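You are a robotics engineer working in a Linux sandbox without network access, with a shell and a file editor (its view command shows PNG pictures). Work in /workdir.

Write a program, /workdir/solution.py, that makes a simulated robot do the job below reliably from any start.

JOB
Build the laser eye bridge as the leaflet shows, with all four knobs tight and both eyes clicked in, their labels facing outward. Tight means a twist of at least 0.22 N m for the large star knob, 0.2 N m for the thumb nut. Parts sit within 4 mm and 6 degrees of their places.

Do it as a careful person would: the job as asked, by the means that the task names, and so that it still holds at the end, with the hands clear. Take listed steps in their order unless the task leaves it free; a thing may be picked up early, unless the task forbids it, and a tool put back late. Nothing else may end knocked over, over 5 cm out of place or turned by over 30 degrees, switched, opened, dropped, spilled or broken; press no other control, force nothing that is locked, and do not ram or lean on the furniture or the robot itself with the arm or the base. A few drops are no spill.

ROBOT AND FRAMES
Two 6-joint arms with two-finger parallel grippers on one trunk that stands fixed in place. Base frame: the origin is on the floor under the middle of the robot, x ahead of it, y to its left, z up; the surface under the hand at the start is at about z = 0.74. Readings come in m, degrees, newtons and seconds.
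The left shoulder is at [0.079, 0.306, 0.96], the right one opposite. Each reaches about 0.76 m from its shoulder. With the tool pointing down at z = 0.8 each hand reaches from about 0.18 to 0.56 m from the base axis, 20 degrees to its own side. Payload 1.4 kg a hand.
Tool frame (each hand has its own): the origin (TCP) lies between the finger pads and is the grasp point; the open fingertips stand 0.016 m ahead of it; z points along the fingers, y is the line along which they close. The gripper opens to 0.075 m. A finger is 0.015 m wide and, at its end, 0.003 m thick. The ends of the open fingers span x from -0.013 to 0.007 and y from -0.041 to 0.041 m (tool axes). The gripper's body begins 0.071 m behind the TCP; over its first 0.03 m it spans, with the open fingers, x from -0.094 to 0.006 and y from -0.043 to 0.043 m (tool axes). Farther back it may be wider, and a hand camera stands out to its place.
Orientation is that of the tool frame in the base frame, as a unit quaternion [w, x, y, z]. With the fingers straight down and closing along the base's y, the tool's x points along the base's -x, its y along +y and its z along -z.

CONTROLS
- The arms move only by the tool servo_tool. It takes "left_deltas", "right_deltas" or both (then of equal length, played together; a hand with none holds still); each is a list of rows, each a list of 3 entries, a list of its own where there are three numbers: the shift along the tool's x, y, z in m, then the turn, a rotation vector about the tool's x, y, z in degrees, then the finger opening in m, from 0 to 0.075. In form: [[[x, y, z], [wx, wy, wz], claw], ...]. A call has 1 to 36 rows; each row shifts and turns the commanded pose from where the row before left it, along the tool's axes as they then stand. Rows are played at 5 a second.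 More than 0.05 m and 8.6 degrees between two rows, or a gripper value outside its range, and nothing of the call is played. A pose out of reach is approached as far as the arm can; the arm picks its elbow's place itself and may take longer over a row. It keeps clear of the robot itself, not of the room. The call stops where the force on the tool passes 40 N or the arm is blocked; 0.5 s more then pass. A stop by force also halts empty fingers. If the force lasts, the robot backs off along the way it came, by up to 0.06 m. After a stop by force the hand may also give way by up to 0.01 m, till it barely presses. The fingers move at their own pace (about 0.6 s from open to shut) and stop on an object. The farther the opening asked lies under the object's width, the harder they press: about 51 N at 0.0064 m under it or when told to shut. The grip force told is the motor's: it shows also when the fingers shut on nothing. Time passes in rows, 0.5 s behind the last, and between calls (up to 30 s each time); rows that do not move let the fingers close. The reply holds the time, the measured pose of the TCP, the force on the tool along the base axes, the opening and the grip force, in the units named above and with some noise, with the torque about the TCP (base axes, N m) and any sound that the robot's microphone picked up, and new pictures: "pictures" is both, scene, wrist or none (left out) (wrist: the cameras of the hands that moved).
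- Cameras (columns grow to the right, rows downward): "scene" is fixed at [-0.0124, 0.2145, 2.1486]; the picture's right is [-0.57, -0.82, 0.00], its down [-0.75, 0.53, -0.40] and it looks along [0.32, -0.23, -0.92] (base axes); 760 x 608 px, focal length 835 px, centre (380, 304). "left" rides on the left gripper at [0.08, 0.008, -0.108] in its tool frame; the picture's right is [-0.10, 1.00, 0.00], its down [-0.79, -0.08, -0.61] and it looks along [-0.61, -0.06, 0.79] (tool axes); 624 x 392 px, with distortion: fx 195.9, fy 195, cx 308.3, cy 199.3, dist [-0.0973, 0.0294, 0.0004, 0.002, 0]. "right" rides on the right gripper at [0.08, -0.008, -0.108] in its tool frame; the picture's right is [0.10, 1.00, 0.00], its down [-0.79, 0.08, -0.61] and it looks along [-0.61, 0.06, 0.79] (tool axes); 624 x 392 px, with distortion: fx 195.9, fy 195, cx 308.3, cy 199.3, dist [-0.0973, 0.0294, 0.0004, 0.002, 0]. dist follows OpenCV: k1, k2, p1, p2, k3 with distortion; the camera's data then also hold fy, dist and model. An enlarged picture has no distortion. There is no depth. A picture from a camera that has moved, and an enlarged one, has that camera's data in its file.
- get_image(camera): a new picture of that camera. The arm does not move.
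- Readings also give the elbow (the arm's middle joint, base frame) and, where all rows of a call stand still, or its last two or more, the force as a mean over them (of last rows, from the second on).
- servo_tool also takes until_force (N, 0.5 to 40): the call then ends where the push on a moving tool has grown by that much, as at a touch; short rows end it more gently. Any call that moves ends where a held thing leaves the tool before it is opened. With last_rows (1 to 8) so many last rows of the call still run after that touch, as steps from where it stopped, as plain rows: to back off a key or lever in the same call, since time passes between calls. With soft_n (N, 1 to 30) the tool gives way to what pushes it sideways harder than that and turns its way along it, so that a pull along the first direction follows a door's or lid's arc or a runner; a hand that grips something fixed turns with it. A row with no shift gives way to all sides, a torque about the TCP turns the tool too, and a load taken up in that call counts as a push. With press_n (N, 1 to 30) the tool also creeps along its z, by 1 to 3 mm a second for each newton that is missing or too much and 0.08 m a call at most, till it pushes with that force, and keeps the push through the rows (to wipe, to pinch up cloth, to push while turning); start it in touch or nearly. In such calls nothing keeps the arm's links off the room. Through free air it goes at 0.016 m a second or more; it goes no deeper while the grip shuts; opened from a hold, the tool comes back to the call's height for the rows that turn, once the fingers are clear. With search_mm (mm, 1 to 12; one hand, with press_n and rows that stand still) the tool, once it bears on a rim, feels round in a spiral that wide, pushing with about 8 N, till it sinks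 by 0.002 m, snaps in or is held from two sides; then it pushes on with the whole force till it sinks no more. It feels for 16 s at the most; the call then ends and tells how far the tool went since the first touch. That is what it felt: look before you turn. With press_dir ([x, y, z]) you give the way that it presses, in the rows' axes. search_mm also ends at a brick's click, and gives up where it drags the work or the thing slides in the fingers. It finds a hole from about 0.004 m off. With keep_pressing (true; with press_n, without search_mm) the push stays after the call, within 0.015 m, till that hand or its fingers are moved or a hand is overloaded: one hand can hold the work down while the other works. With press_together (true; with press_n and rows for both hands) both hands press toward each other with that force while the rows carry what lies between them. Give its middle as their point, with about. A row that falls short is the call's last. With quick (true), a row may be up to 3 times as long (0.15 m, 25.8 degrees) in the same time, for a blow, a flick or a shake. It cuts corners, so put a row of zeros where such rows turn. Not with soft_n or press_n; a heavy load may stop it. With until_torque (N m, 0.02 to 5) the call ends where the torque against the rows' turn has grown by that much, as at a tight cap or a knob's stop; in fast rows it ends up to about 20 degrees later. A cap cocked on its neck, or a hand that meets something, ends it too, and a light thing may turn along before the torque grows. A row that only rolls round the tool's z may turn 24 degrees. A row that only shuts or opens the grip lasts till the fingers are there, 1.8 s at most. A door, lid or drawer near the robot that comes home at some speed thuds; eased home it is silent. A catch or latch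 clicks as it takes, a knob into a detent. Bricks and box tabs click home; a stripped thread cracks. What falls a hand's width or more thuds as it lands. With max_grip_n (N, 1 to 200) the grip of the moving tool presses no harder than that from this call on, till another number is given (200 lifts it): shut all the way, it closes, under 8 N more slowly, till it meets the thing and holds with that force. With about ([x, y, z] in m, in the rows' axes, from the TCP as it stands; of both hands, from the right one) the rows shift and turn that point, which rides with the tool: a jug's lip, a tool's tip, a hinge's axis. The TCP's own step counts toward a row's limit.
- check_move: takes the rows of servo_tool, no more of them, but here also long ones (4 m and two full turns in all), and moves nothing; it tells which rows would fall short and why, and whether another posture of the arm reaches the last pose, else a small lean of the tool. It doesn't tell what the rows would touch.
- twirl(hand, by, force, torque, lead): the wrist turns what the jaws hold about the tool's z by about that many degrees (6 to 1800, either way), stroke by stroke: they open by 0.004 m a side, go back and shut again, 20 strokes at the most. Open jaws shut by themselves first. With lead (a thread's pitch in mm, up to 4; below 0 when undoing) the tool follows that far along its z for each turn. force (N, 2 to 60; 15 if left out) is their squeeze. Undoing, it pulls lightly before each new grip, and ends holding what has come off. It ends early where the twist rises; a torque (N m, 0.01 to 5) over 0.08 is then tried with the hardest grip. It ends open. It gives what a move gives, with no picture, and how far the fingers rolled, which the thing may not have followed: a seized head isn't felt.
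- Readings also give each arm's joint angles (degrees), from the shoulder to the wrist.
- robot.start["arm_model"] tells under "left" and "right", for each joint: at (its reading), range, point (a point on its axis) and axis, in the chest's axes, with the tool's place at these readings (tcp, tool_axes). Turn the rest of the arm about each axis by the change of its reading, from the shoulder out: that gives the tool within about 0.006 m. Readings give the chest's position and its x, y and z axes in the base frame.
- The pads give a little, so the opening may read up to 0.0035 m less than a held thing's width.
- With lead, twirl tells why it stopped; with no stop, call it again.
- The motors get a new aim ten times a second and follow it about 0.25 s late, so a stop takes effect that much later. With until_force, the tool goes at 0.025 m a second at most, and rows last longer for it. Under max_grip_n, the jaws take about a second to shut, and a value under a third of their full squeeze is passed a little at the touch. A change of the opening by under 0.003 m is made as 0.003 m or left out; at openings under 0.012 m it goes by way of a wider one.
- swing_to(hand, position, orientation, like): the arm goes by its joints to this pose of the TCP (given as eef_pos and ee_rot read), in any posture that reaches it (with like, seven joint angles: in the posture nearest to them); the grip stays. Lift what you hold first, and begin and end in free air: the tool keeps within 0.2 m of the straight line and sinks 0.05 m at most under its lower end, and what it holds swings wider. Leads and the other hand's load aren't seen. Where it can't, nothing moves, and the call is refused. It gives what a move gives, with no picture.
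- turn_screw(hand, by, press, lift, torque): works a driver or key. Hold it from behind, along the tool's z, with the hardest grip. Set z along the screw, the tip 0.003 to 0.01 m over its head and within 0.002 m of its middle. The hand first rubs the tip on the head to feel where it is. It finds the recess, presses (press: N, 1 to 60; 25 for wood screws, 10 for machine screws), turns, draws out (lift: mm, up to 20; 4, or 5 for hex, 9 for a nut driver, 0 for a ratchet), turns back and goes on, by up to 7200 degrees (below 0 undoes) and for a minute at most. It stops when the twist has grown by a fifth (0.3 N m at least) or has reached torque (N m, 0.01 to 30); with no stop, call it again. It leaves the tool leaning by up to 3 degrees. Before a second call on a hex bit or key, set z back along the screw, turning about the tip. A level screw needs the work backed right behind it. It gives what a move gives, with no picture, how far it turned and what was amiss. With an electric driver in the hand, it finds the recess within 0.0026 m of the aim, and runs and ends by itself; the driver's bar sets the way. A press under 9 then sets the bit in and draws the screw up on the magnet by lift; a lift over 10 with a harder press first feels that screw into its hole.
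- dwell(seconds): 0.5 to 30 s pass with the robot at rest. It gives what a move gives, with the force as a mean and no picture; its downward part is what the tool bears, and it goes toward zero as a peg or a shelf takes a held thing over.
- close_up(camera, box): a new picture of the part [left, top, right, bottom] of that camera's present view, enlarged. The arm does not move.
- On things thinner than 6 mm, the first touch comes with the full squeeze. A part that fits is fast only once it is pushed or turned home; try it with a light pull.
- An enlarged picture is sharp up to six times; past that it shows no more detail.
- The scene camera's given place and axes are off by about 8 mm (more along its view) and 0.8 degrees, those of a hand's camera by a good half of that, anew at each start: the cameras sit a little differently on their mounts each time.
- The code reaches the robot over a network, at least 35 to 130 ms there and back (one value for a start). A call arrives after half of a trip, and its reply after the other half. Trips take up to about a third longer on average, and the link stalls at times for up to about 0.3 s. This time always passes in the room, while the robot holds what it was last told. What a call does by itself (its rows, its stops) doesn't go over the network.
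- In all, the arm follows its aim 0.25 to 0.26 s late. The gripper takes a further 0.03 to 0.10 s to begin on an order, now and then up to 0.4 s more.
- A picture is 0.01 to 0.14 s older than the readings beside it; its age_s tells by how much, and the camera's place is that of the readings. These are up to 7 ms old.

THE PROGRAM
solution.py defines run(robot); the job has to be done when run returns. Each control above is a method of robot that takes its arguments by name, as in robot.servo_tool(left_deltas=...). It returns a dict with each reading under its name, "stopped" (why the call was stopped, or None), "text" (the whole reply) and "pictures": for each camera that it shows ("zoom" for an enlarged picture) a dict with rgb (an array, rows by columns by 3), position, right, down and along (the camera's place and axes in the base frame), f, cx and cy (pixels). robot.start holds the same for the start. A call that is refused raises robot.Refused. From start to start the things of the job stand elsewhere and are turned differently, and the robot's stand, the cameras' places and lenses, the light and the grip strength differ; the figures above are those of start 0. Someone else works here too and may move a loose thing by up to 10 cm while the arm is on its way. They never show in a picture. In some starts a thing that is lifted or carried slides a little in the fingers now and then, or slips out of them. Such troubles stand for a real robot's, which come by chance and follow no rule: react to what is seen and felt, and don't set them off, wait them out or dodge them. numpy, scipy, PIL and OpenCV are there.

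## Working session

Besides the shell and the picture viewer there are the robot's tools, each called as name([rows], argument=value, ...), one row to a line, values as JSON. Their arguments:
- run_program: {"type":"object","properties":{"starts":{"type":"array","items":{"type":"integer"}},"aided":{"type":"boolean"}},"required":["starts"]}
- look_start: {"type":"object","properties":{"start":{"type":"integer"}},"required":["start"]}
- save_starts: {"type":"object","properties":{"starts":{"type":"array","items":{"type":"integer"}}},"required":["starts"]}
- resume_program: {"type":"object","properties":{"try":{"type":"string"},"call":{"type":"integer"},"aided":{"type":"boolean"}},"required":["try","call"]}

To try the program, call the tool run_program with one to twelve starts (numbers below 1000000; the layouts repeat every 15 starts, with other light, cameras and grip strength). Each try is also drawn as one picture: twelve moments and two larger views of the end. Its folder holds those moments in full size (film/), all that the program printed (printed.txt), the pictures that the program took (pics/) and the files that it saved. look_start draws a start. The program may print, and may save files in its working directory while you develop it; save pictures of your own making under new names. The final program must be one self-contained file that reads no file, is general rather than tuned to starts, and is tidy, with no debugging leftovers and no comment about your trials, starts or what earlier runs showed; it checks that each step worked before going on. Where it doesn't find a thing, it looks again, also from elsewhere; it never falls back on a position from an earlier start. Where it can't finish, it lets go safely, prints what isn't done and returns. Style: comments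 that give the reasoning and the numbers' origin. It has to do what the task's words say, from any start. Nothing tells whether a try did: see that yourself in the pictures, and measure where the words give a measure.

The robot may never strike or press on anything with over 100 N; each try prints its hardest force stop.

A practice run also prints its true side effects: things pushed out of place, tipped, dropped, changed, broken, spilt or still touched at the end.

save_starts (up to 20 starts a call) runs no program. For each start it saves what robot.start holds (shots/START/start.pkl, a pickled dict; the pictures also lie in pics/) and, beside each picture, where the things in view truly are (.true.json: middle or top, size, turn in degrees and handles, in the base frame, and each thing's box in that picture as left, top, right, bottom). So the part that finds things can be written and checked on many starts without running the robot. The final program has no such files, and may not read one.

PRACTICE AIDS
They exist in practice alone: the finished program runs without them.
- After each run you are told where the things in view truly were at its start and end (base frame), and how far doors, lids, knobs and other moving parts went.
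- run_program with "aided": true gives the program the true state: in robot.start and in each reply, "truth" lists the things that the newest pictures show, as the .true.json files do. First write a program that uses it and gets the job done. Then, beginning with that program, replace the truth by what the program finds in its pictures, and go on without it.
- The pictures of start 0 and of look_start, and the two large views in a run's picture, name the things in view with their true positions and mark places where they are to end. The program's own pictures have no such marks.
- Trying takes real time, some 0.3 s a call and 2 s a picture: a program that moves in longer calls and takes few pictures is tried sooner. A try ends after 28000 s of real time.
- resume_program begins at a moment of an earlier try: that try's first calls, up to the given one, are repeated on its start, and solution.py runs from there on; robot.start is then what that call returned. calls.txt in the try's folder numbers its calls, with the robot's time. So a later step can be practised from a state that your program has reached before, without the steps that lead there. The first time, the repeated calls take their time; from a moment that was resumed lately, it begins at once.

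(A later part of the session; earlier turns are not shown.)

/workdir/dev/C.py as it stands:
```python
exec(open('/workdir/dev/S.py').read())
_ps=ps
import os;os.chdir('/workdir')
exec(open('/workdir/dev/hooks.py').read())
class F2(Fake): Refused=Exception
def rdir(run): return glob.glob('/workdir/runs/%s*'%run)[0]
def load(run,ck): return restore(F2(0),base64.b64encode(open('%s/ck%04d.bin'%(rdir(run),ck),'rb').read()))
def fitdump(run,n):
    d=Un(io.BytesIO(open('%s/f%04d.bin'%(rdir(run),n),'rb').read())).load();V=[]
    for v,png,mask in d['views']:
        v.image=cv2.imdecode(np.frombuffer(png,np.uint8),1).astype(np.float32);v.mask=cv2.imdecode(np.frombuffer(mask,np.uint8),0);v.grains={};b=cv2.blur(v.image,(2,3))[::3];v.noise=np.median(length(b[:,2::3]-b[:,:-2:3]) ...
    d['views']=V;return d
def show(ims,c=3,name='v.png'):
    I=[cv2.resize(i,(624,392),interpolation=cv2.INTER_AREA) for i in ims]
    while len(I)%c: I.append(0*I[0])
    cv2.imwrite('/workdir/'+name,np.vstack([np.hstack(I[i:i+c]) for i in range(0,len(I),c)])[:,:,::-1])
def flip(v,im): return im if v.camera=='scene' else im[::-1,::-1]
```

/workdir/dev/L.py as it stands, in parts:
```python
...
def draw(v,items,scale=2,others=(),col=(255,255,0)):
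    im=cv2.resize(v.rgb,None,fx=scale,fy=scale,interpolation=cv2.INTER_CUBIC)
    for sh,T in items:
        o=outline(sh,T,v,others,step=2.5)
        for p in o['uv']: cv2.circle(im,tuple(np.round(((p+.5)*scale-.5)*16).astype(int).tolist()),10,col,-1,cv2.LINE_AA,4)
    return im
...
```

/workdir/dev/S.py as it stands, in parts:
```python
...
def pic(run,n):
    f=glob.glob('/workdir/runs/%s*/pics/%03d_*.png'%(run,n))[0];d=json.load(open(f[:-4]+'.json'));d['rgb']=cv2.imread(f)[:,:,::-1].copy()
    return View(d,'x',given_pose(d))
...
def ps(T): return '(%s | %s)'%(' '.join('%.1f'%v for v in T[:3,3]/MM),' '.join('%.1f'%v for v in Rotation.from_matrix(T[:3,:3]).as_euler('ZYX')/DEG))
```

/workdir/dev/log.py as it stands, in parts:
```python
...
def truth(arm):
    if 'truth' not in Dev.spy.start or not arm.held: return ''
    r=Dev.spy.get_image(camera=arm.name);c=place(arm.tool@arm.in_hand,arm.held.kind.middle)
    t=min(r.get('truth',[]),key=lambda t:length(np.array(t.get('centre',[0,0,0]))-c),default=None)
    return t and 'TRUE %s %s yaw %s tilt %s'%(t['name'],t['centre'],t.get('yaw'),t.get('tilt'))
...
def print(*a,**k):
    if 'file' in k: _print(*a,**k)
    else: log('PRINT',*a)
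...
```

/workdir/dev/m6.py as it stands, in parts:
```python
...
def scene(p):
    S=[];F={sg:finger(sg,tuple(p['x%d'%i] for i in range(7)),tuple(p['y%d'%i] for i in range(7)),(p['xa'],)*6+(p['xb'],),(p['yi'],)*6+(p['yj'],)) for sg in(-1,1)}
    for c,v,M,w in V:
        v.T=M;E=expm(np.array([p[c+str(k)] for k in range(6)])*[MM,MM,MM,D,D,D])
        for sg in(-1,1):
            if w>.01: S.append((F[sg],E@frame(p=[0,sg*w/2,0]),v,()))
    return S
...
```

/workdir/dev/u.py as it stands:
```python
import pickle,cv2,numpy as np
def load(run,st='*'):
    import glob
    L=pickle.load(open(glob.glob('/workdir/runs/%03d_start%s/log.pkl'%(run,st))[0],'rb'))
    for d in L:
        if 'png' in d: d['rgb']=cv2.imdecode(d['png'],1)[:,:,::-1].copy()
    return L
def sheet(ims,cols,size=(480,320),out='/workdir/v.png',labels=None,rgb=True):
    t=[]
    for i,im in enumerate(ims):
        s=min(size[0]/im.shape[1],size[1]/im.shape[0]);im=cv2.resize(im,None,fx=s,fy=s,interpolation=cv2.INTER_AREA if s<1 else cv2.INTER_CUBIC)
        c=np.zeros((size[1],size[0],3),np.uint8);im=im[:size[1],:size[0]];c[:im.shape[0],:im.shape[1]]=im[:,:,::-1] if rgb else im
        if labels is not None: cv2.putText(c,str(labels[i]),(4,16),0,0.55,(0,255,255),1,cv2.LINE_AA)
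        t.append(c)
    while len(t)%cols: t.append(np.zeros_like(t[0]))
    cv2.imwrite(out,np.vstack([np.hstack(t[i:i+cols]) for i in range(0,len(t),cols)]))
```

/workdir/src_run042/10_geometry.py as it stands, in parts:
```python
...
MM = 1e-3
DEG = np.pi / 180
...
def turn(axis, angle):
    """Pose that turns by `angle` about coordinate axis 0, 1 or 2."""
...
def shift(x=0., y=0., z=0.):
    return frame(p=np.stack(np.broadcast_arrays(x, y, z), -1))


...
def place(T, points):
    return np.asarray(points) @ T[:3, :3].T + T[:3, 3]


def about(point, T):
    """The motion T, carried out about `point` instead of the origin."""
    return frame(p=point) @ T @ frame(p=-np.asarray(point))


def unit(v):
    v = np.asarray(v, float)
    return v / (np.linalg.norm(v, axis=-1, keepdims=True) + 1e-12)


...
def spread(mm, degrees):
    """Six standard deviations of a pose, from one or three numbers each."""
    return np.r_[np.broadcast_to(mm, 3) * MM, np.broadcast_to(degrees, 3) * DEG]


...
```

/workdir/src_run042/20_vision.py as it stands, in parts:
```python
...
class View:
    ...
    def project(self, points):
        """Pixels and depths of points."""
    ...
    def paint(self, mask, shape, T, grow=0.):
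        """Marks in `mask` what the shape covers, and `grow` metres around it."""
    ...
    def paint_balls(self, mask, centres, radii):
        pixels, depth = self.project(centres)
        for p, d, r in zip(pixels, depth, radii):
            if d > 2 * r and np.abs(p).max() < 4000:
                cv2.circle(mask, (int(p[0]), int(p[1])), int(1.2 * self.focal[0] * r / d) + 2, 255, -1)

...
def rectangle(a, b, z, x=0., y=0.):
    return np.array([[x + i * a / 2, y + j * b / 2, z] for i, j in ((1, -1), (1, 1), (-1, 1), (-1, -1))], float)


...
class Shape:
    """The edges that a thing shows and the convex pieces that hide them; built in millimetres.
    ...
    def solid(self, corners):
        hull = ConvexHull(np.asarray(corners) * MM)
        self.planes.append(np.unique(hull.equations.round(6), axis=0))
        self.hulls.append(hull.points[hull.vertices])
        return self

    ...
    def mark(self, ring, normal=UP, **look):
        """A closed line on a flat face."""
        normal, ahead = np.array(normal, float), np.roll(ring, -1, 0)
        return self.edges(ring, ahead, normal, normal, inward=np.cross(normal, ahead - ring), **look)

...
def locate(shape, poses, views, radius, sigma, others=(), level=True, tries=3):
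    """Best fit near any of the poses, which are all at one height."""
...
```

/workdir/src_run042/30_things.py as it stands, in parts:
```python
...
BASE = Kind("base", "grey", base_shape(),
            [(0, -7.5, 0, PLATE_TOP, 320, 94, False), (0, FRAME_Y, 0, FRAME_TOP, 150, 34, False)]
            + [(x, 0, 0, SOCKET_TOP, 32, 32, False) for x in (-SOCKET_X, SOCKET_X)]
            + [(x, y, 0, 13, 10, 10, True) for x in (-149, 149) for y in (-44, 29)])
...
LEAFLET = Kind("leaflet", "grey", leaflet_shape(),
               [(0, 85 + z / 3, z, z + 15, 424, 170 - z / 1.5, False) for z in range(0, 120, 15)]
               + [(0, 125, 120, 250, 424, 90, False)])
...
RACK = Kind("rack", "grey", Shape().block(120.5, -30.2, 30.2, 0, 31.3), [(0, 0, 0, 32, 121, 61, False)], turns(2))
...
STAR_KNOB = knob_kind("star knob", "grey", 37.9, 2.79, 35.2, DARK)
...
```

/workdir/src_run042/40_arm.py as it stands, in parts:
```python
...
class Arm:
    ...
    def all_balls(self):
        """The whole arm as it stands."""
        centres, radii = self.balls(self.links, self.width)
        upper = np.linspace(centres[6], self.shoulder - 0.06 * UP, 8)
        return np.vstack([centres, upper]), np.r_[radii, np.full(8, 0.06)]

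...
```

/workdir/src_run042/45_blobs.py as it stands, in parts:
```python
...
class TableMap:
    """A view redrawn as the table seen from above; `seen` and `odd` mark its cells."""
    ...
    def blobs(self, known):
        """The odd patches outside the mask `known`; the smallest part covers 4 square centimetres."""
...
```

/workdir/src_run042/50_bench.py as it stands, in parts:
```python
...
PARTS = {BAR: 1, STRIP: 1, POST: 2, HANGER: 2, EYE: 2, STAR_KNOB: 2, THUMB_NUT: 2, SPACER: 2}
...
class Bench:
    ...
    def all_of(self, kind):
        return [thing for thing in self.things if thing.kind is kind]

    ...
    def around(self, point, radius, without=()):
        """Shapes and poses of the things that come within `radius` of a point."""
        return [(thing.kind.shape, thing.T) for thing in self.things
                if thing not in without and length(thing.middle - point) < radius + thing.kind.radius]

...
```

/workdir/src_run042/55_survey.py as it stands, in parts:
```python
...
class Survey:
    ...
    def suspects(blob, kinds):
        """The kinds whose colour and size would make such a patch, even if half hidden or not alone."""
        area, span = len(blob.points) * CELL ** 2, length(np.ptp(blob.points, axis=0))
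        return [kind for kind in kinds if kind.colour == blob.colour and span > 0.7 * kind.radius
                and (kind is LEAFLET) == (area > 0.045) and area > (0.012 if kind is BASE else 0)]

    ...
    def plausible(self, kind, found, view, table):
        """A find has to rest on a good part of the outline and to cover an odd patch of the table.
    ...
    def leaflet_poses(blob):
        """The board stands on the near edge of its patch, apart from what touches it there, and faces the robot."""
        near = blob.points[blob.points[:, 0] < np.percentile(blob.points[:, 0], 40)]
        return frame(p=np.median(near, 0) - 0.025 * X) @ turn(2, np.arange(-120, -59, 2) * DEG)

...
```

```bash
cd /workdir && cat dev/S.py | head -50; ls runs/042_start67/pics | grep -E "scene.png" | tail -5; ls runs/042_start67/pics | grep png | tail -75 | tr '\n' ' '; ls dev; cat dev/t41.py | head -40
```

```text
import os;os.environ["OMP_NUM_THREADS"]=os.environ["OPENBLAS_NUM_THREADS"]="1"
import glob,sys,pickle,time,json
for f in sorted(glob.glob('/workdir/src/*.py')): exec(compile(open(f).read(),f,'exec'))
sys.path.insert(0,'/workdir/dev')
from u import sheet
np.set_printoptions(suppress=True,precision=2,linewidth=200)
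def draw(v,items,scale=1,others=(),col=(255,255,0),im=None):
    if im is None: im=cv2.resize(v.image.astype(np.uint8),None,fx=scale,fy=scale,interpolation=cv2.INTER_CUBIC)
    for sh,T in items:
        for p in outline(sh,T,v,others,3.5).pixels: cv2.circle(im,tuple(np.round(((p+.5)*scale-.5)*16).astype(int).tolist()),8,col,-1,cv2.LINE_AA,4)
    return im
def shot(st): return pickle.load(open('/workdir/shots/%d/start.pkl'%st,'rb'))
def truth(st):
    S={}
    for f in glob.glob('/workdir/shots/%d/pics/*.true.json'%st):
        J=json.load(open(f));J=J if isinstance(J,list) else J.get('things',J)
        for t in J: S[(t['name'],tuple(t['centre']))]=t
    return list(S.values())
class Fake:
    def __init__(s,st): s.start=shot(st)
def pic(run,n):
    f=glob.glob('/workdir/runs/%s*/pics/%03d_*.png'%(run,n))[0];d=json.load(open(f[:-4]+'.json'));d['rgb']=cv2.imread(f)[:,:,::-1].copy()
    return View(d,'x',given_pose(d))
def bundle(build,par,free,obs,reach=(6,4,3,2,2,1.5,1.5)):
    "obs: [views,T,others,sigma]"
    for L in reach:
        sh=build(**par);shs=[build(**{**par,k:par[k]+.01}) for k in free];n=len(free);H=np.eye(n)*1.;g=np.zeros(n);R=[]
        for ob in obs:
            views,T,oth,sg=ob;T=ob[1]=fit(sh,T,views,sg,(L,L),oth).T;Js=[];rs=[];ws=[]
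            for v in views:
                o=outline(sh,T,v,oth,3)
                if len(o.points)<5: continue
                off,q=nearest_edges(v,o,L);pr=lambda P,T=T:((v.project(place(T,P))[0]-o.pixels)*o.normals).sum(1)
                A,B=sh.table[:,:3],sh.table[:,3:6];t=np.clip(((o.points[:,None]-A)*(B-A)).sum(2)/((B-A)**2).sum(1),0,1)
                k=length(A+t[...,None]*(B-A)-o.points[:,None]).argmin(1);t=t[np.arange(len(k)),k][:,None]
                J=[pr(s.table[k,:3]*(1-t)+s.table[k,3:6]*t)/.01 for s in shs]+[pr(o.points,T@pose_of(1e-5*e))/1e-5 for e in np.eye(6)]
                Js.append(np.array(J).T);rs.append(off);ws.append(q*o.weight/(1+(off/(L/2.5))**2)**2);R.append(off[q>.3])
            J=np.vstack(Js);r=np.concatenate(rs);w=np.concatenate(ws);A=J.T@(J*w[:,None]);b=J.T@(w*r)
            A[n:,n:]+=np.diag(sg**-2.);K=A[:n,n:]@np.linalg.inv(A[n:,n:]);H+=A[:n,:n]-K@A[n:,:n];g+=b[:n]-K@b[n:]
        d=np.linalg.solve(H,g)
        for k,a in zip(free,d): par[k]=round(float(par[k]+a),3)
    print('med %.3f'%np.median(np.abs(np.concatenate(R))),' '.join('%s=%.2f(%.2f)'%(k,par[k],s) for k,s in zip(free,np.sqrt(np.diag(np.linalg.inv(H)))*.4)))
def ps(T): return '(%s | %s)'%(' '.join('%.1f'%v for v in T[:3,3]/MM),' '.join('%.1f'%v for v in Rotation.from_matrix(T[:3,:3]).as_euler('ZYX')/DEG))
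614_scene.png
663_scene.png
667_scene.png
672_scene.png
725_scene.png
618_zoom.png 620_zoom.png 623_zoom.png 626_zoom.png 628_zoom.png 630_zoom.png 631_zoom.png 634_zoom.png 635_zoom.png 644_zoom.png 645_zoom.png 652_zoom.png 653_zoom.png 657_zoom.png 658_zoom.png 660_zoom.png 661_zoom.png 663_scene.png 666_zoom.png 667_scene.png 668_zoom.png 669_zoom.png 670_zoom.png 672_scene.png 673_zoom.png 676_left.png 677_zoom.png 679_left.png 682_right.png 683_zoom.png 686_left.png 688_left.png 689_zoom.png 691_left.png 692_zoom.png 693_zoom.png 696_right.png 697_zoom.png 701_left.png 704_right.png 707_left.png 708_zoom.png 711_right.png 712_zoom.png 714_right.png 715_zoom.png 718_left.png 721_right.png 722_zoom.png 723_zoom.png 725_scene.png 726_zoom.png 728_left.png 729_zoom.png 731_left.png 732_zoom.png 734_left.png 736_left.png 738_left.png 739_zoom.png 741_left.png 744_right.png 745_zoom.png 747_right.png 748_zoom.png 750_right.png 752_right.png 753_zoom.png 755_right.png 756_zoom.png 757_zoom.png 759_right.png 760_zoom.png 761_zoom.png 762_zoom.png C.py
L.py
M.py
S.py
at.py
build.py
cal_10.pkl
cal_8.pkl
ed.py
exp0.py
exp1.py
exp2.py
hooks.py
kin.py
lg.sh
log.py
m1.pkl
m1.py
m10.py
m11.py
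m12.py
m13.py
m14.py
m2.pkl
m2.py
m3.py
m4.py
m5.py
m6.py
m7.py
m8.pkl
m8.py
m9.pkl
m9.py
mis.sh
mk.sh
r1.py
r10.py
r11.py
r12.py
r13.py
r14.py
r15.py
r2.py
r3.py
r4.py
r5.py
r6.py
r7.py
r8.py
r9.py
seg.sh
sh.py
t1.py
t10.py
t11.py
t12.py
t13.py
t14.py
t15.py
t16.py
t17.py
t18.py
t19.py
t2.py
t20.py
t21.py
t22.py
t23.py
t24.py
t25.py
t26.py
t27.py
t28.py
t29.py
t3.py
t30.py
t31.py
t32.py
t33.py
t34.py
t35.py
t36.py
t37.py
t38.py
t39.py
t4.py
t40.py
t41.py
t42.py
t43.py
t44.py
t45.py
t5.py
t6.py
t7.py
t8.py
t9.py
u.py
vis.py
world.py
xlib.py
exec(open('/workdir/dev/C.py').read())
print([T[2,:3].round(2) for T in POST.rests])
for d in sorted(glob.glob('/workdir/runs/037*')+glob.glob('/workdir/runs/035*')+glob.glob('/workdir/runs/038*')):
    run=os.path.basename(d)
    ck=int(sorted(glob.glob(rdir(run)+'/ck*.bin'))[0][-8:-4]);j=load(run,ck);b=j.bench
    old=b.all_of(LEAFLET)
    b.things=b.all_of(BASE)
    N=sorted(int(os.path.basename(f).split('_')[0]) for f in glob.glob(rdir(run)+'/pics/*_scene.png'))
    if len(N)<3: continue
    v=pic(run,N[2]);v.T=b.scene.camera_pose;v.camera='scene'
    for arm in b.arms:
        arm.q=arm.home;c,r=arm.all_balls();v.paint_balls(v.mask,c,r+.01)
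    table=TableMap(v,v.mask);known=np.zeros_like(v.mask)
    for t in b.things: v.paint(known,t.kind.shape,t.T,4*MM if t.kind in PARTS else 7*MM)
    for blob in table.blobs(known):
        if j.survey.suspects(blob,[LEAFLET]):
            f=locate(LEAFLET.shape,j.survey.leaflet_poses(blob),[v],.14,spread([15,15,2],[.4,.4,10]),b.around(blob.points.mean(0),.4))
            if j.survey.plausible(LEAFLET,f,v,table): print(run,'%.2f'%f.quality,ps(f.T),j.survey.plausible(LEAFLET,f,v,table),old and ps(old[0].T))
```

```bash
cd /workdir && du -sh runs/042_start67/pics; df -h /workdir | tail -1; python - <<'EOF'
import cv2,numpy as np,glob
def sh(run,N,c=3):
    I=[]
    for n in N:
        f=glob.glob('/workdir/runs/%s/pics/%03d_*.png'%(run,n))[0];im=cv2.resize(cv2.imread(f),(520,400),interpolation=cv2.INTER_AREA);cv2.putText(im,f.split('/')[-1],(3,14),0,.5,(255,255,255));I.append(im)
    while len(I)%c:I.append(0*I[0])
    cv2.imwrite('/workdir/v.png',np.vstack([np.hstack(I[i:i+c]) for i in range(0,len(I),c)]))
sh('042_start67',[672,673,676,677,688,689])
EOF
```

```text
103M	runs/042_start67/pics
/dev/vda        252G  6.0G   76G   8% /
```

View /workdir/v.png

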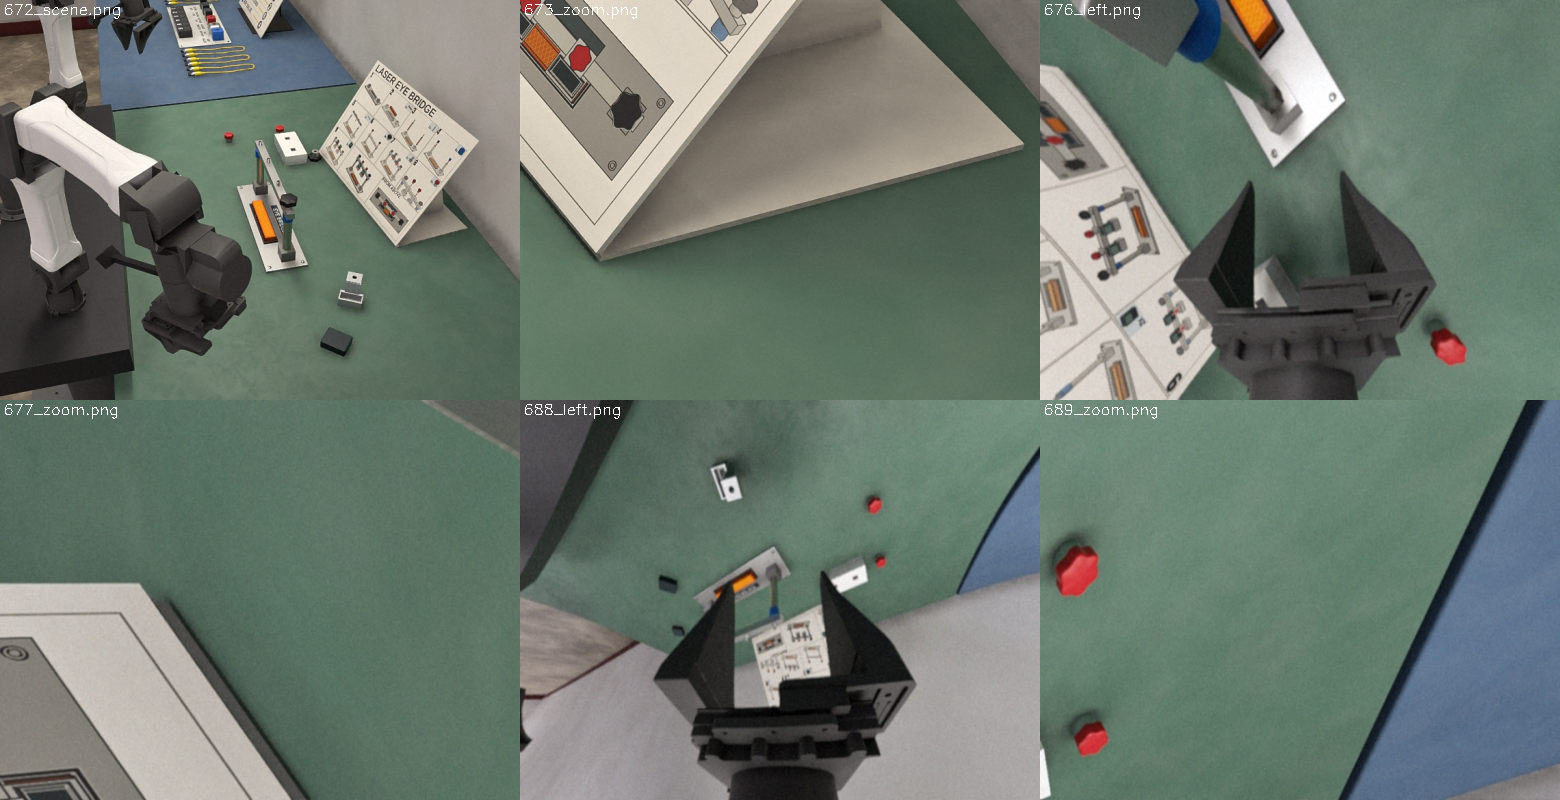

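```bash
cd /workdir && mkdir -p keep && for s in 66 67 69 70; do cp -r runs/042_start$s/pics keep/042_$s; done; cat > dev/t46.py <<'EOF'
exec(open('/workdir/dev/C.py').read())
run='042_start67';j=load(run,620);b=j.bench
print([(t.kind.name,ps(t.T)) for t in b.things if t.kind in(LEAFLET,RACK)])
v=pic(run,672);v.T=b.scene.camera_pose;v.camera='scene'
for arm in b.arms:
    arm.q=arm.home;c,r=arm.all_balls();v.paint_balls(v.mask,c,r+.01)
table=TableMap(v,v.mask);known=np.zeros_like(v.mask)
for t in b.things: v.paint(known,t.kind.shape,t.T,4*MM if t.kind in PARTS else 7*MM)
for blob in table.blobs(known): print(blob.colour,blob.points.mean(0),len(blob.points)*4,[k.name for k in j.survey.suspects(blob,[STAR_KNOB])])
im=v.image.copy();im[known>0]=im[known>0]*.6+[100,0,100];im=draw(v,[(t.kind.shape,t.T) for t in b.things],im=im.astype(np.uint8))
cv2.imwrite('v.png',cv2.resize(im[60:420,330:760],None,fx=2.5,fy=2.5)[:,:,::-1])
EOF
python dev/t46.py; grep -E "^\[[0-9]+ c(7[0-9]|8[0-9]|9[0-9]) " runs/042_start6[69]/log.txt | grep scan | cut -c1-900
```

```text
[('leaflet', '(722.8 15.3 740.2 | -77.5 -0.0 0.0)'), ('rack', '(630.8 237.4 739.4 | 89.9 0.1 -0.0)')]
blue [0.69 0.66 0.74] 5552 []
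grey [0.5  0.66 0.74] 78656 []
grey [ 0.84 -0.19  0.74] 204 ['star knob']
runs/042_start66/log.txt:[136 c79 278s]   scan scene +leaflet [864. -43. 849.] up[-0.  0.  1.] +post [457. -19. 749.] up[1.  0.3 0. ] +star knob [278. 143. 757.] up[-0.8  0.   0.6] +laser eye [470.  -2. 748.] up[-0. -1.  0.] +rack [631. 240. 753.] up[-0. -0.  1.] +post [631. 210. 811.] up[-0. -0.  1.] +cross bar [ 620. -234.  748.] up[ 0. -0.  1.] +reflector strip [ 677. -447.  749.] up[-0. -0.  1.] +hanger [ 752. -317.  760.] up[-0.  0.  1.] +hanger [ 360. -471.  760.] up[ 0. -0.  1.] +laser eye [ 472. -497.  750.] up[-0. -1.  0.] +star knob [435. 421. 757.] up[ 0. -0.  1.] +spacer [672.  83. 749.] up[ 0. -0.  1.] +spacer [408. -44. 749.] up[ 0. -0.  1.] +thumb nut [550. 279. 755.] up[ 0. -0.  1.]
runs/042_start66/log.txt:[218 c81 280s]   scan left
runs/042_start66/log.txt:[221 c83 282s]   scan left
runs/042_start66/log.txt:[224 c85 285s]   scan left
runs/042_start66/log.txt:[226 c87 287s]   scan left
runs/042_start66/log.txt:[229 c89 289s]   scan left
runs/042_start66/log.txt:[232 c91 291s]   scan left
runs/042_start66/log.txt:[238 c94 294s]   scan right
runs/042_start66/log.txt:[240 c97 296s]   scan right
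runs/042_start66/log.txt:[244 c99 299s]   scan right
runs/042_start69/log.txt:[124 c78 215s]   scan scene +leaflet [849.  72. 848.] up[0. 0. 1.] +rack [633. 386. 754.] up[-0.  0.  1.] +post [633. 356. 812.] up[-0.  0.  1.] +post [633. 416. 812.] up[-0.  0.  1.] +cross bar [ 659. -248.  748.] up[-0. -0.  1.] +laser eye [ 362. -120.  765.] up[ 0. -0.  1.] +laser eye [ 397. -138.  765.] up[-0. -0.  1.] +hanger [ 418. -262.  760.] up[-0.  0.  1.] +hanger [ 588. -347.  760.] up[-0.  0.  1.] +star knob [594. 239. 757.] up[0. 0. 1.] +star knob [566. 140. 757.] up[ 0. -0.  1.] +spacer [602. 527. 749.] up[0. 0. 1.] +spacer [254. 450. 749.] up[-0.  0.  1.] +thumb nut [443. 296. 756.] up[-0. -0.  1.] +thumb nut [381. 138. 756.] up[-0. -0.  1.]
runs/042_start69/log.txt:[170 c81 219s]   scan left
runs/042_start69/log.txt:[174 c83 222s]   scan left
runs/042_start69/log.txt:[177 c86 226s]   scan left
runs/042_start69/log.txt:[180 c89 230s]   scan left
runs/042_start69/log.txt:[183 c91 233s]   scan left
runs/042_start69/log.txt:[186 c93 235s]   scan left
runs/042_start69/log.txt:[192 c97 240s]   scan right +reflector strip [ 403. -142.  749.] up[ 0. -0.  1.]
runs/042_start69/log.txt:[192 c98 241s]   scan scene
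```

View /workdir/v.png

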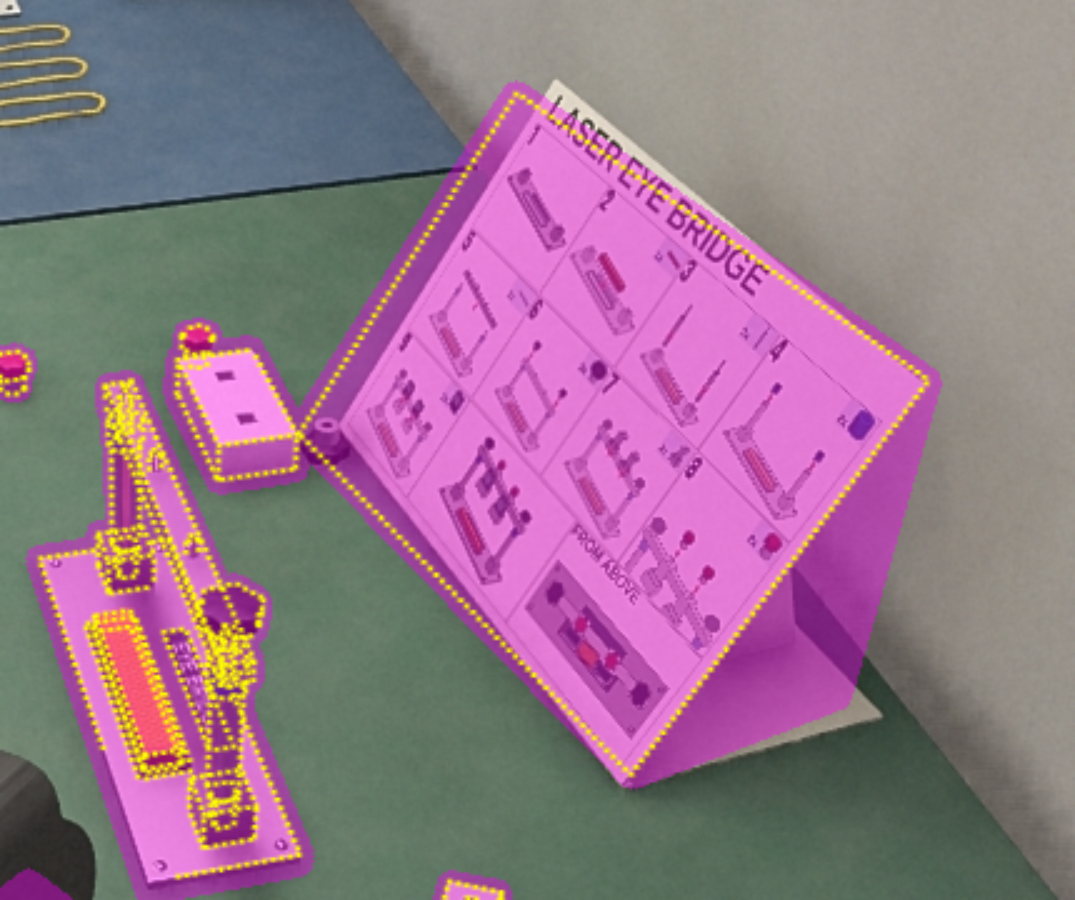

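```bash
cd /workdir && for s in 66 67 69; do echo $s; ls runs/042_start$s/pics | grep -E "png" | awk -F_ '$1>70 && $1<112' | sed 's/.png//' | tr '\n' ' '; echo; done; grep -n " scan " runs/042_start67/log.txt | head -12 | cut -c1-700; cat dev/t39.py
```

```text
66
071_zoom 074_zoom 076_zoom 077_scene 078_zoom 079_zoom 081_zoom 083_zoom 085_zoom 087_zoom 088_zoom 089_zoom 090_zoom 091_zoom 092_zoom 093_zoom 094_zoom 095_zoom 096_zoom 097_zoom 098_zoom 099_zoom 102_left 104_left 106_left 108_left 110_left 
67
073_zoom 076_zoom 077_scene 078_zoom 079_zoom 080_zoom 082_zoom 083_zoom 084_zoom 085_zoom 086_zoom 087_zoom 088_zoom 089_zoom 090_zoom 093_left 094_zoom 095_zoom 097_zoom 098_zoom 100_left 101_zoom 104_left 106_left 108_left 109_zoom 110_zoom 
69
072_zoom 075_zoom 076_scene 077_zoom 078_zoom 080_zoom 082_zoom 083_zoom 084_zoom 086_zoom 087_zoom 088_zoom 089_zoom 090_zoom 091_zoom 092_zoom 093_zoom 094_zoom 095_zoom 096_zoom 099_left 100_zoom 102_left 104_left 105_zoom 108_left 109_zoom 111_left 
1:[3 c4 4s]   scan scene +base [493. -60. 763.] up[-0.  0.  1.]
2:[139 c72 192s]   scan scene +leaflet [831.  39. 849.] up[0. 0. 1.] +rack [631. 237. 755.] up[-0. -0.  1.] +post [631. 207. 813.] up[-0. -0.  1.] +post [631. 267. 813.] up[-0. -0.  1.] +cross bar [621. -97. 759.] up[ 0.  0. -1.] +spacer [552. 295. 749.] up[-0. -0.  1.] +laser eye [ 533. -430.  751.] up[0. 1. 0.] +star knob [421. 214. 757.] up[-0. -0.  1.] +star knob [419.  43. 757.] up[-0.  0.  1.] +spacer [343. 278. 749.] up[-0.  0.  1.] +thumb nut [475. 334. 756.] up[0. 0. 1.] +thumb nut [627. 338. 755.] up[0. 0. 1.]
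3:[166 c78 221s]   scan left +reflector strip [ 337. -345.  748.] up[-0. -0.  1.] +laser eye [ 371. -233.  748.] up[ 0. -1.  0.] +hanger [ 435. -127.  760.] up[ 0. -0.  1.]
4:[183 c81 234s]   scan left
5:[192 c83 238s]   scan left
6:[194 c85 240s]   scan left
7:[197 c89 253s]   scan left
8:[208 c91 256s]   scan left
9:[213 c95 259s]   scan right +hanger [ 599. -332.  759.] up[-0. -0.  1.]
28:[213 c96 260s]   scan scene
54:[240 c119 284s]   scan scene
60:[247 c123 288s]   scan scene
exec(open('/workdir/dev/C.py').read())
import re
for d in sorted(glob.glob('/workdir/runs/03[57]_*')):
    ck=int(sorted(glob.glob(d+'/ck*.bin'))[0][-8:-4])
    job=load(os.path.basename(d),ck)
    print(os.path.basename(d),[(s.kind.name,[t.kind.name for t in job.in_the_way(s)]) for s in job.seats if job.in_the_way(s)])
job=load('037_start52',77)
t=job.in_the_way(job.seats[0])[0]
c=Plan(job.bench,t,job.open_seats(t.kind)[-1]).pick(to_table=True);print(c.cost,c.arm.name)
```

```bash
cd /workdir && cat > dev/pv.py <<'EOF'
import cv2,numpy as np,glob,sys
I=[];c=3
for a in sys.argv[1:]:
    run,n=a.split(':');run=run.replace('_','_start')
    f=glob.glob('/workdir/runs/%s/pics/%03d_*.png'%(run,int(n)))[0];im=cv2.resize(cv2.imread(f),(520,400),interpolation=cv2.INTER_AREA);cv2.putText(im,a,(3,14),0,.5,(255,255,255));I.append(im)
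while len(I)%c:I.append(0*I[0])
cv2.imwrite('/workdir/v.png',np.vstack([np.hstack(I[i:i+c]) for i in range(0,len(I),c)]))
EOF
python dev/pv.py 042_66:77 042_66:76 042_66:78 042_67:77 042_69:76 042_69:84
```

```text
(no output)
```

View /workdir/v.png

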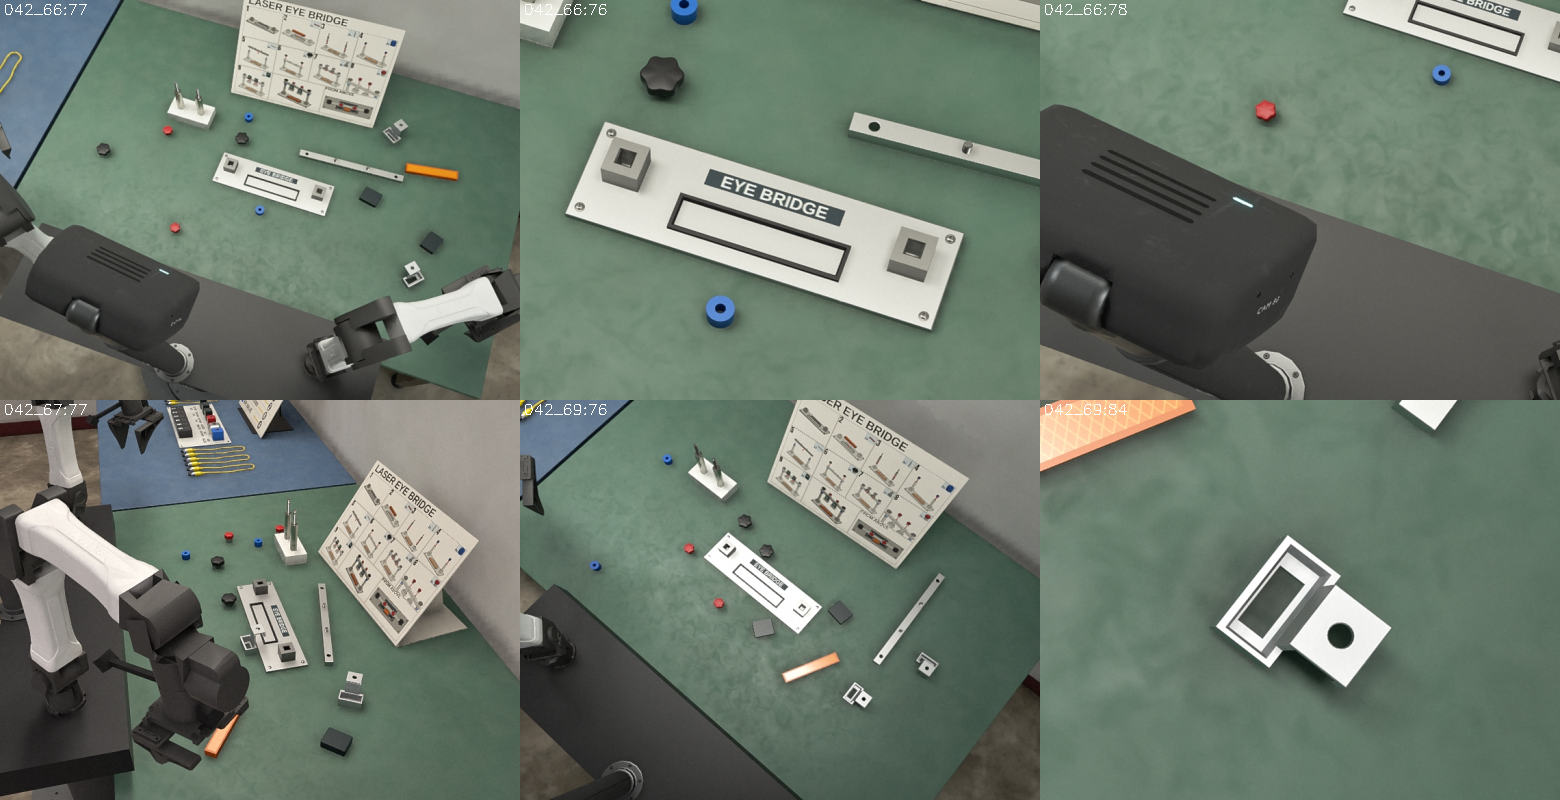

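```bash
cd /workdir && ls shots | tr '\n' ' '; cat > dev/t47.py <<'EOF'
exec(open('/workdir/dev/C.py').read())
ims=[]
for d in sorted(glob.glob('/workdir/runs/042*')):
    run=os.path.basename(d)
    ck=int(sorted(glob.glob(rdir(run)+'/ck*.bin'))[0][-8:-4]);j=load(run,ck);b=j.bench
    old=b.all_of(LEAFLET)
    b.things=b.all_of(BASE)
    N=sorted(int(os.path.basename(f).split('_')[0]) for f in glob.glob(rdir(run)+'/pics/*_scene.png'))
    n=[n for n in N if n>50][0]
    v=pic(run,n);v.T=b.scene.camera_pose;v.camera='scene'
    for arm in b.arms:
        arm.q=arm.home;c,r=arm.all_balls();v.paint_balls(v.mask,c,r+.01)
    table=TableMap(v,v.mask);known=np.zeros_like(v.mask)
    for t in b.things: v.paint(known,t.kind.shape,t.T,4*MM if t.kind in PARTS else 7*MM)
    sg=spread([15,15,2],[.4,.4,10])
    for blob in table.blobs(known):
        if j.survey.suspects(blob,[LEAFLET]):
            P=j.survey.leaflet_poses(blob)
            f=locate(LEAFLET.shape,P,[v],.14,sg,b.around(blob.points.mean(0),.4))
            g=locate(LEAFLET.shape,about(f.T[:3,3],turn(2,np.arange(-10,11)*DEG))@f.T,[v],.06,sg,b.around(blob.points.mean(0),.4))
            print(run,'area %.3f'%(len(blob.points)*4e-6),(P[0,:2,3]/MM).round(),'%.2f'%f.quality,ps(f.T),j.survey.plausible(LEAFLET,f,v,table),'again %.2f'%g.quality,ps(g.T))
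    print('   old',ps(old[0].T))
EOF
python dev/t47.py
```

```text
0 1 10 11 12 13 14 2 3 4 5 6 7 8 9 042_start65 area 0.093 [ 363. -606.] 0.29 (436.1 -659.2 739.9 | -90.7 0.0 0.0) False again 0.30 (436.2 -659.3 739.9 | -90.7 0.0 0.0)
042_start65 area 0.053 [737. 114.] 0.78 (738.6 83.8 739.5 | -87.4 0.0 0.2) True again 0.78 (739.0 83.9 738.8 | -87.4 0.0 0.4)
   old (738.6 83.8 739.5 | -87.4 0.0 0.2)
042_start66 area 0.047 [431. 648.] 0.13 (412.8 761.6 740.0 | -121.4 -0.0 -0.0) False again 0.13 (409.2 745.2 740.0 | -131.6 0.0 -0.0)
042_start66 area 0.046 [749. -14.] 0.79 (753.2 -48.8 739.5 | -87.0 0.0 0.1) True again 0.79 (753.4 -48.8 739.3 | -87.0 0.1 0.2)
   old (753.2 -48.8 739.5 | -87.0 0.0 0.1)
042_start67 area 0.080 [277. 660.] 0.20 (210.0 503.1 740.0 | -91.4 -0.0 0.0) False again 0.26 (206.6 521.4 740.0 | -90.1 -0.0 -0.0)
042_start67 area 0.067 [735.  97.] 0.44 (722.8 15.3 740.2 | -77.5 -0.0 0.0) True again 0.42 (735.1 21.5 740.3 | -82.4 -0.1 -0.0)
   old (722.8 15.3 740.2 | -77.5 -0.0 0.0)
042_start68 area 0.069 [ 323. -604.] 0.20 (375.8 -417.2 740.0 | -110.8 -0.0 0.0) False again 0.19 (387.4 -385.6 740.0 | -110.9 -0.0 0.0)
042_start68 area 0.063 [721.  -2.] 0.81 (717.1 8.1 739.0 | -92.1 0.1 0.3) True again 0.81 (717.8 7.9 738.3 | -91.9 0.2 0.5)
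   old (717.1 8.1 739.0 | -92.1 0.1 0.3)
042_start69 area 0.053 [737. 100.] 0.80 (738.7 66.4 738.8 | -87.4 -0.0 0.3) True again 0.80 (739.1 66.3 738.3 | -87.4 -0.1 0.5)
   old (738.7 66.4 738.8 | -87.4 -0.0 0.3)
042_start70 area 0.061 [ 475. -588.] 0.23 (414.9 -568.7 739.9 | -90.7 -0.0 -0.0) False again 0.22 (414.6 -568.4 739.9 | -90.8 -0.0 -0.0)
042_start70 area 0.080 [695.  90.] 0.80 (681.8 114.3 738.8 | -94.3 0.0 0.4) True again 0.80 (682.4 114.0 738.3 | -94.3 0.1 0.5)
   old (681.8 114.3 738.8 | -94.3 0.0 0.4)
```

```bash
cd /workdir && cat > /tmp/t.py <<'EOF'
exec(open('/workdir/dev/C.py').read())
for s in range(15):
    print(s,[(t['centre'],t['size'],t.get('yaw')) for t in truth(s) if 'leaf' in t['name']])
ims=[]
for run,n,T in (('042_start67',77,shift(.7351,.0215,.74)@turn(2,-82.4*DEG)),('042_start69',76,shift(.7387,.0664,.7388)@turn(2,-87.4*DEG))):
    ck=int(sorted(glob.glob(rdir(run)+'/ck*.bin'))[0][-8:-4]);j=load(run,ck);b=j.bench
    v=pic(run,n);v.T=b.scene.camera_pose
    im=draw(v,[(LEAFLET.shape,T)],2.5);c=(v.project(place(T,LEAFLET.middle))[0]*2.5).astype(int)
    ims.append(cv2.getRectSubPix(im,(800,800),(float(c[0]),float(c[1]))))
cv2.imwrite('v.png',np.hstack(ims)[:,:,::-1])
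EOF
python /tmp/t.py
```

```text
0 []
1 []
2 []
3 []
4 []
5 []
6 []
7 []
8 []
9 []
10 []
11 []
12 []
13 []
14 []
```

View /workdir/v.png

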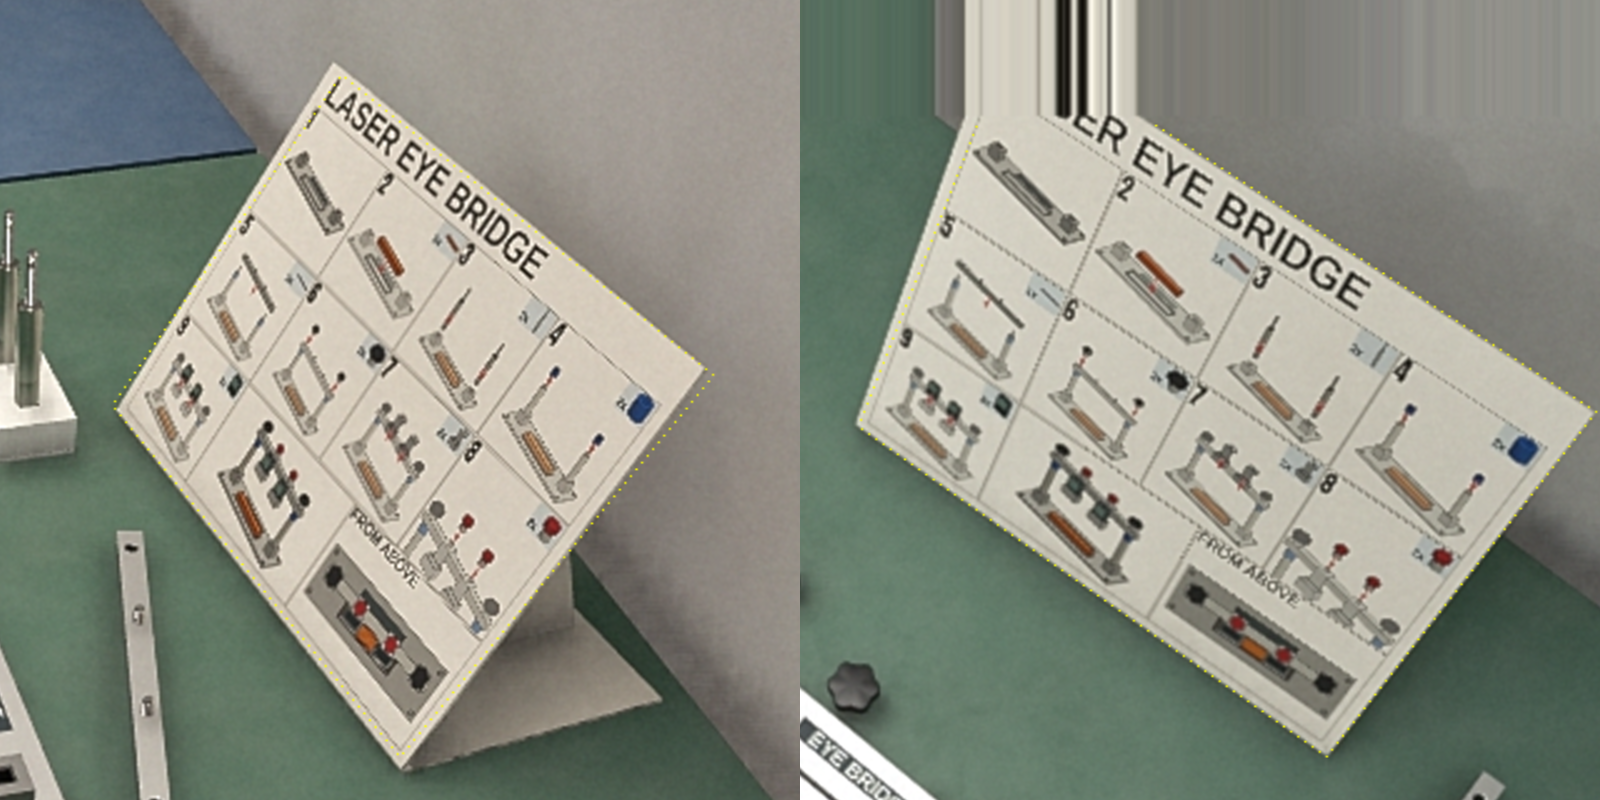

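```bash
cd /workdir && cat > /tmp/t.py <<'EOF'
exec(open('/workdir/dev/C.py').read())
def build(lean,z0,w,h):
    back, high = h * np.sin(lean * DEG), h * np.cos(lean * DEG)
    face = np.array([[-w/2, 0, z0], [w/2, 0, z0], [w/2, back, high+z0], [-w/2, back, high+z0]])
    return Shape().mark(face, unit([0, -high, back]), tint=(1, 1, 1)).solid(np.vstack([face, rectangle(w, back, 0, 0, back / 2)]))
obs=[]
for d in sorted(glob.glob('/workdir/runs/042*')):
    run=os.path.basename(d)
    ck=int(sorted(glob.glob(rdir(run)+'/ck*.bin'))[0][-8:-4]);j=load(run,ck);b=j.bench
    N=sorted(int(os.path.basename(f).split('_')[0]) for f in glob.glob(rdir(run)+'/pics/*_scene.png'))
    v=pic(run,[n for n in N if n>50][0]);v.T=b.scene.camera_pose
    T=shift(.7351,.0215,.74)@turn(2,-82.4*DEG) if '67' in run else b.all_of(LEAFLET)[0].T
    obs.append((v,shift(T[0,3],T[1,3],.74)@turn(2,np.arctan2(T[1,0],T[0,0]))))
sg=spread([15,15,2],[.4,.4,10])
for lean in (30,32,34,35,37):
  for z0 in (0,5,10,14):
    sh=build(lean,z0,420,297)
    F=[locate(sh,about(T[:3,3],turn(2,np.arange(-3,4)*DEG))@T,[v],.03,sg) for v,T in obs]
    print(lean,z0,np.array([f.quality for f in F]),(place(F[2].T,[0,148.5*np.sin(lean*DEG)*MM,(z0+148.5*np.cos(lean*DEG))*MM])/MM).round())
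EOF
python /tmp/t.py
```

```text
30 0 [0.77 0.76 0.78 0.56 0.77 0.74] [807.  21. 869.]
30 5 [0.82 0.76 0.78 0.75 0.73 0.85] [804.  16. 874.]
30 10 [0.86 0.75 0.76 0.73 0.71 0.87] [802.  10. 878.]
30 14 [0.91 0.83 1.   0.72 0.71 0.74] [800.   6. 884.]
32 0 [0.79 0.75 0.69 0.8  0.8  0.79] [815.  31. 866.]
32 5 [0.85 0.86 0.59 0.85 0.89 0.89] [810.  24. 871.]
32 10 [1.   1.   0.65 0.98 0.98 1.  ] [806.  16. 877.]
32 14 [1.   1.   0.67 1.   0.99 1.  ] [803.  11. 880.]
34 0 [0.77 0.79 0.41 0.81 0.8  0.81] [818.  33. 863.]
34 5 [0.69 0.82 0.67 0.61 0.73 0.5 ] [812.  24. 869.]
34 10 [0.75 0.74 0.64 0.64 0.64 0.72] [809.  20. 873.]
34 14 [0.71 0.69 0.61 0.66 0.68 0.82] [807.  17. 876.]
35 0 [0.67 0.75 0.5  0.6  0.63 0.59] [820.  39. 862.]
35 5 [0.58 0.64 0.7  0.58 0.65 0.57] [814.  29. 868.]
35 10 [0.66 0.65 0.67 0.65 0.7  0.61] [812.  23. 871.]
35 14 [0.69 0.67 0.65 0.69 0.76 0.69] [809.  18. 874.]
37 0 [0.61 0.59 0.48 0.63 0.74 0.45] [821.  43. 859.]
37 5 [0.65 0.55 0.59 0.63 0.74 0.58] [817.  35. 864.]
37 10 [0.7  0.61 0.64 0.63 0.63 0.64] [814.  30. 868.]
37 14 [0.7  0.64 0.48 0.57 0.59 0.59] [811.  24. 872.]
```

```bash
cd /workdir && sed -i 's/for lean in (30,32,34,35,37)/for lean in (30,30.5,31,31.5)/; s/for z0 in (0,5,10,14)/for z0 in (10,12,14,17)/' /tmp/t.py && python /tmp/t.py
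```

```text
30 10 [0.86 0.75 0.76 0.73 0.71 0.87] [802.  10. 878.]
30 12 [0.89 0.78 0.87 0.72 0.72 0.74] [802.   9. 881.]
30 14 [0.91 0.83 1.   0.72 0.71 0.74] [800.   6. 884.]
30 17 [0.76 0.77 1.   0.8  0.8  0.78] [798.   3. 886.]
30.5 10 [1.   0.83 0.77 0.95 0.87 0.76] [805.  14. 878.]
30.5 12 [1.   0.91 0.87 1.   1.   1.  ] [803.  10. 880.]
30.5 14 [1.   1.   1.   1.   0.99 1.  ] [800.   6. 883.]
30.5 17 [0.82 0.99 1.   0.8  0.8  0.78] [799.   3. 886.]
31 10 [1.   1.   0.79 1.   1.   1.  ] [805.  14. 877.]
31 12 [1.   1.   0.88 1.   1.   1.  ] [803.  11. 880.]
31 14 [1.   1.   0.95 1.   0.99 1.  ] [801.   8. 882.]
31 17 [1.   1.   0.95 0.8  0.81 0.96] [800.   5. 885.]
31.5 10 [1.  1.  0.7 1.  1.  1. ] [806.  15. 877.]
31.5 12 [1.   1.   0.77 1.   1.   1.  ] [804.  12. 879.]
31.5 14 [1.   1.   0.76 1.   0.99 1.  ] [802.   9. 881.]
31.5 17 [1.   1.   0.81 0.94 0.9  1.  ] [801.   7. 883.]
```

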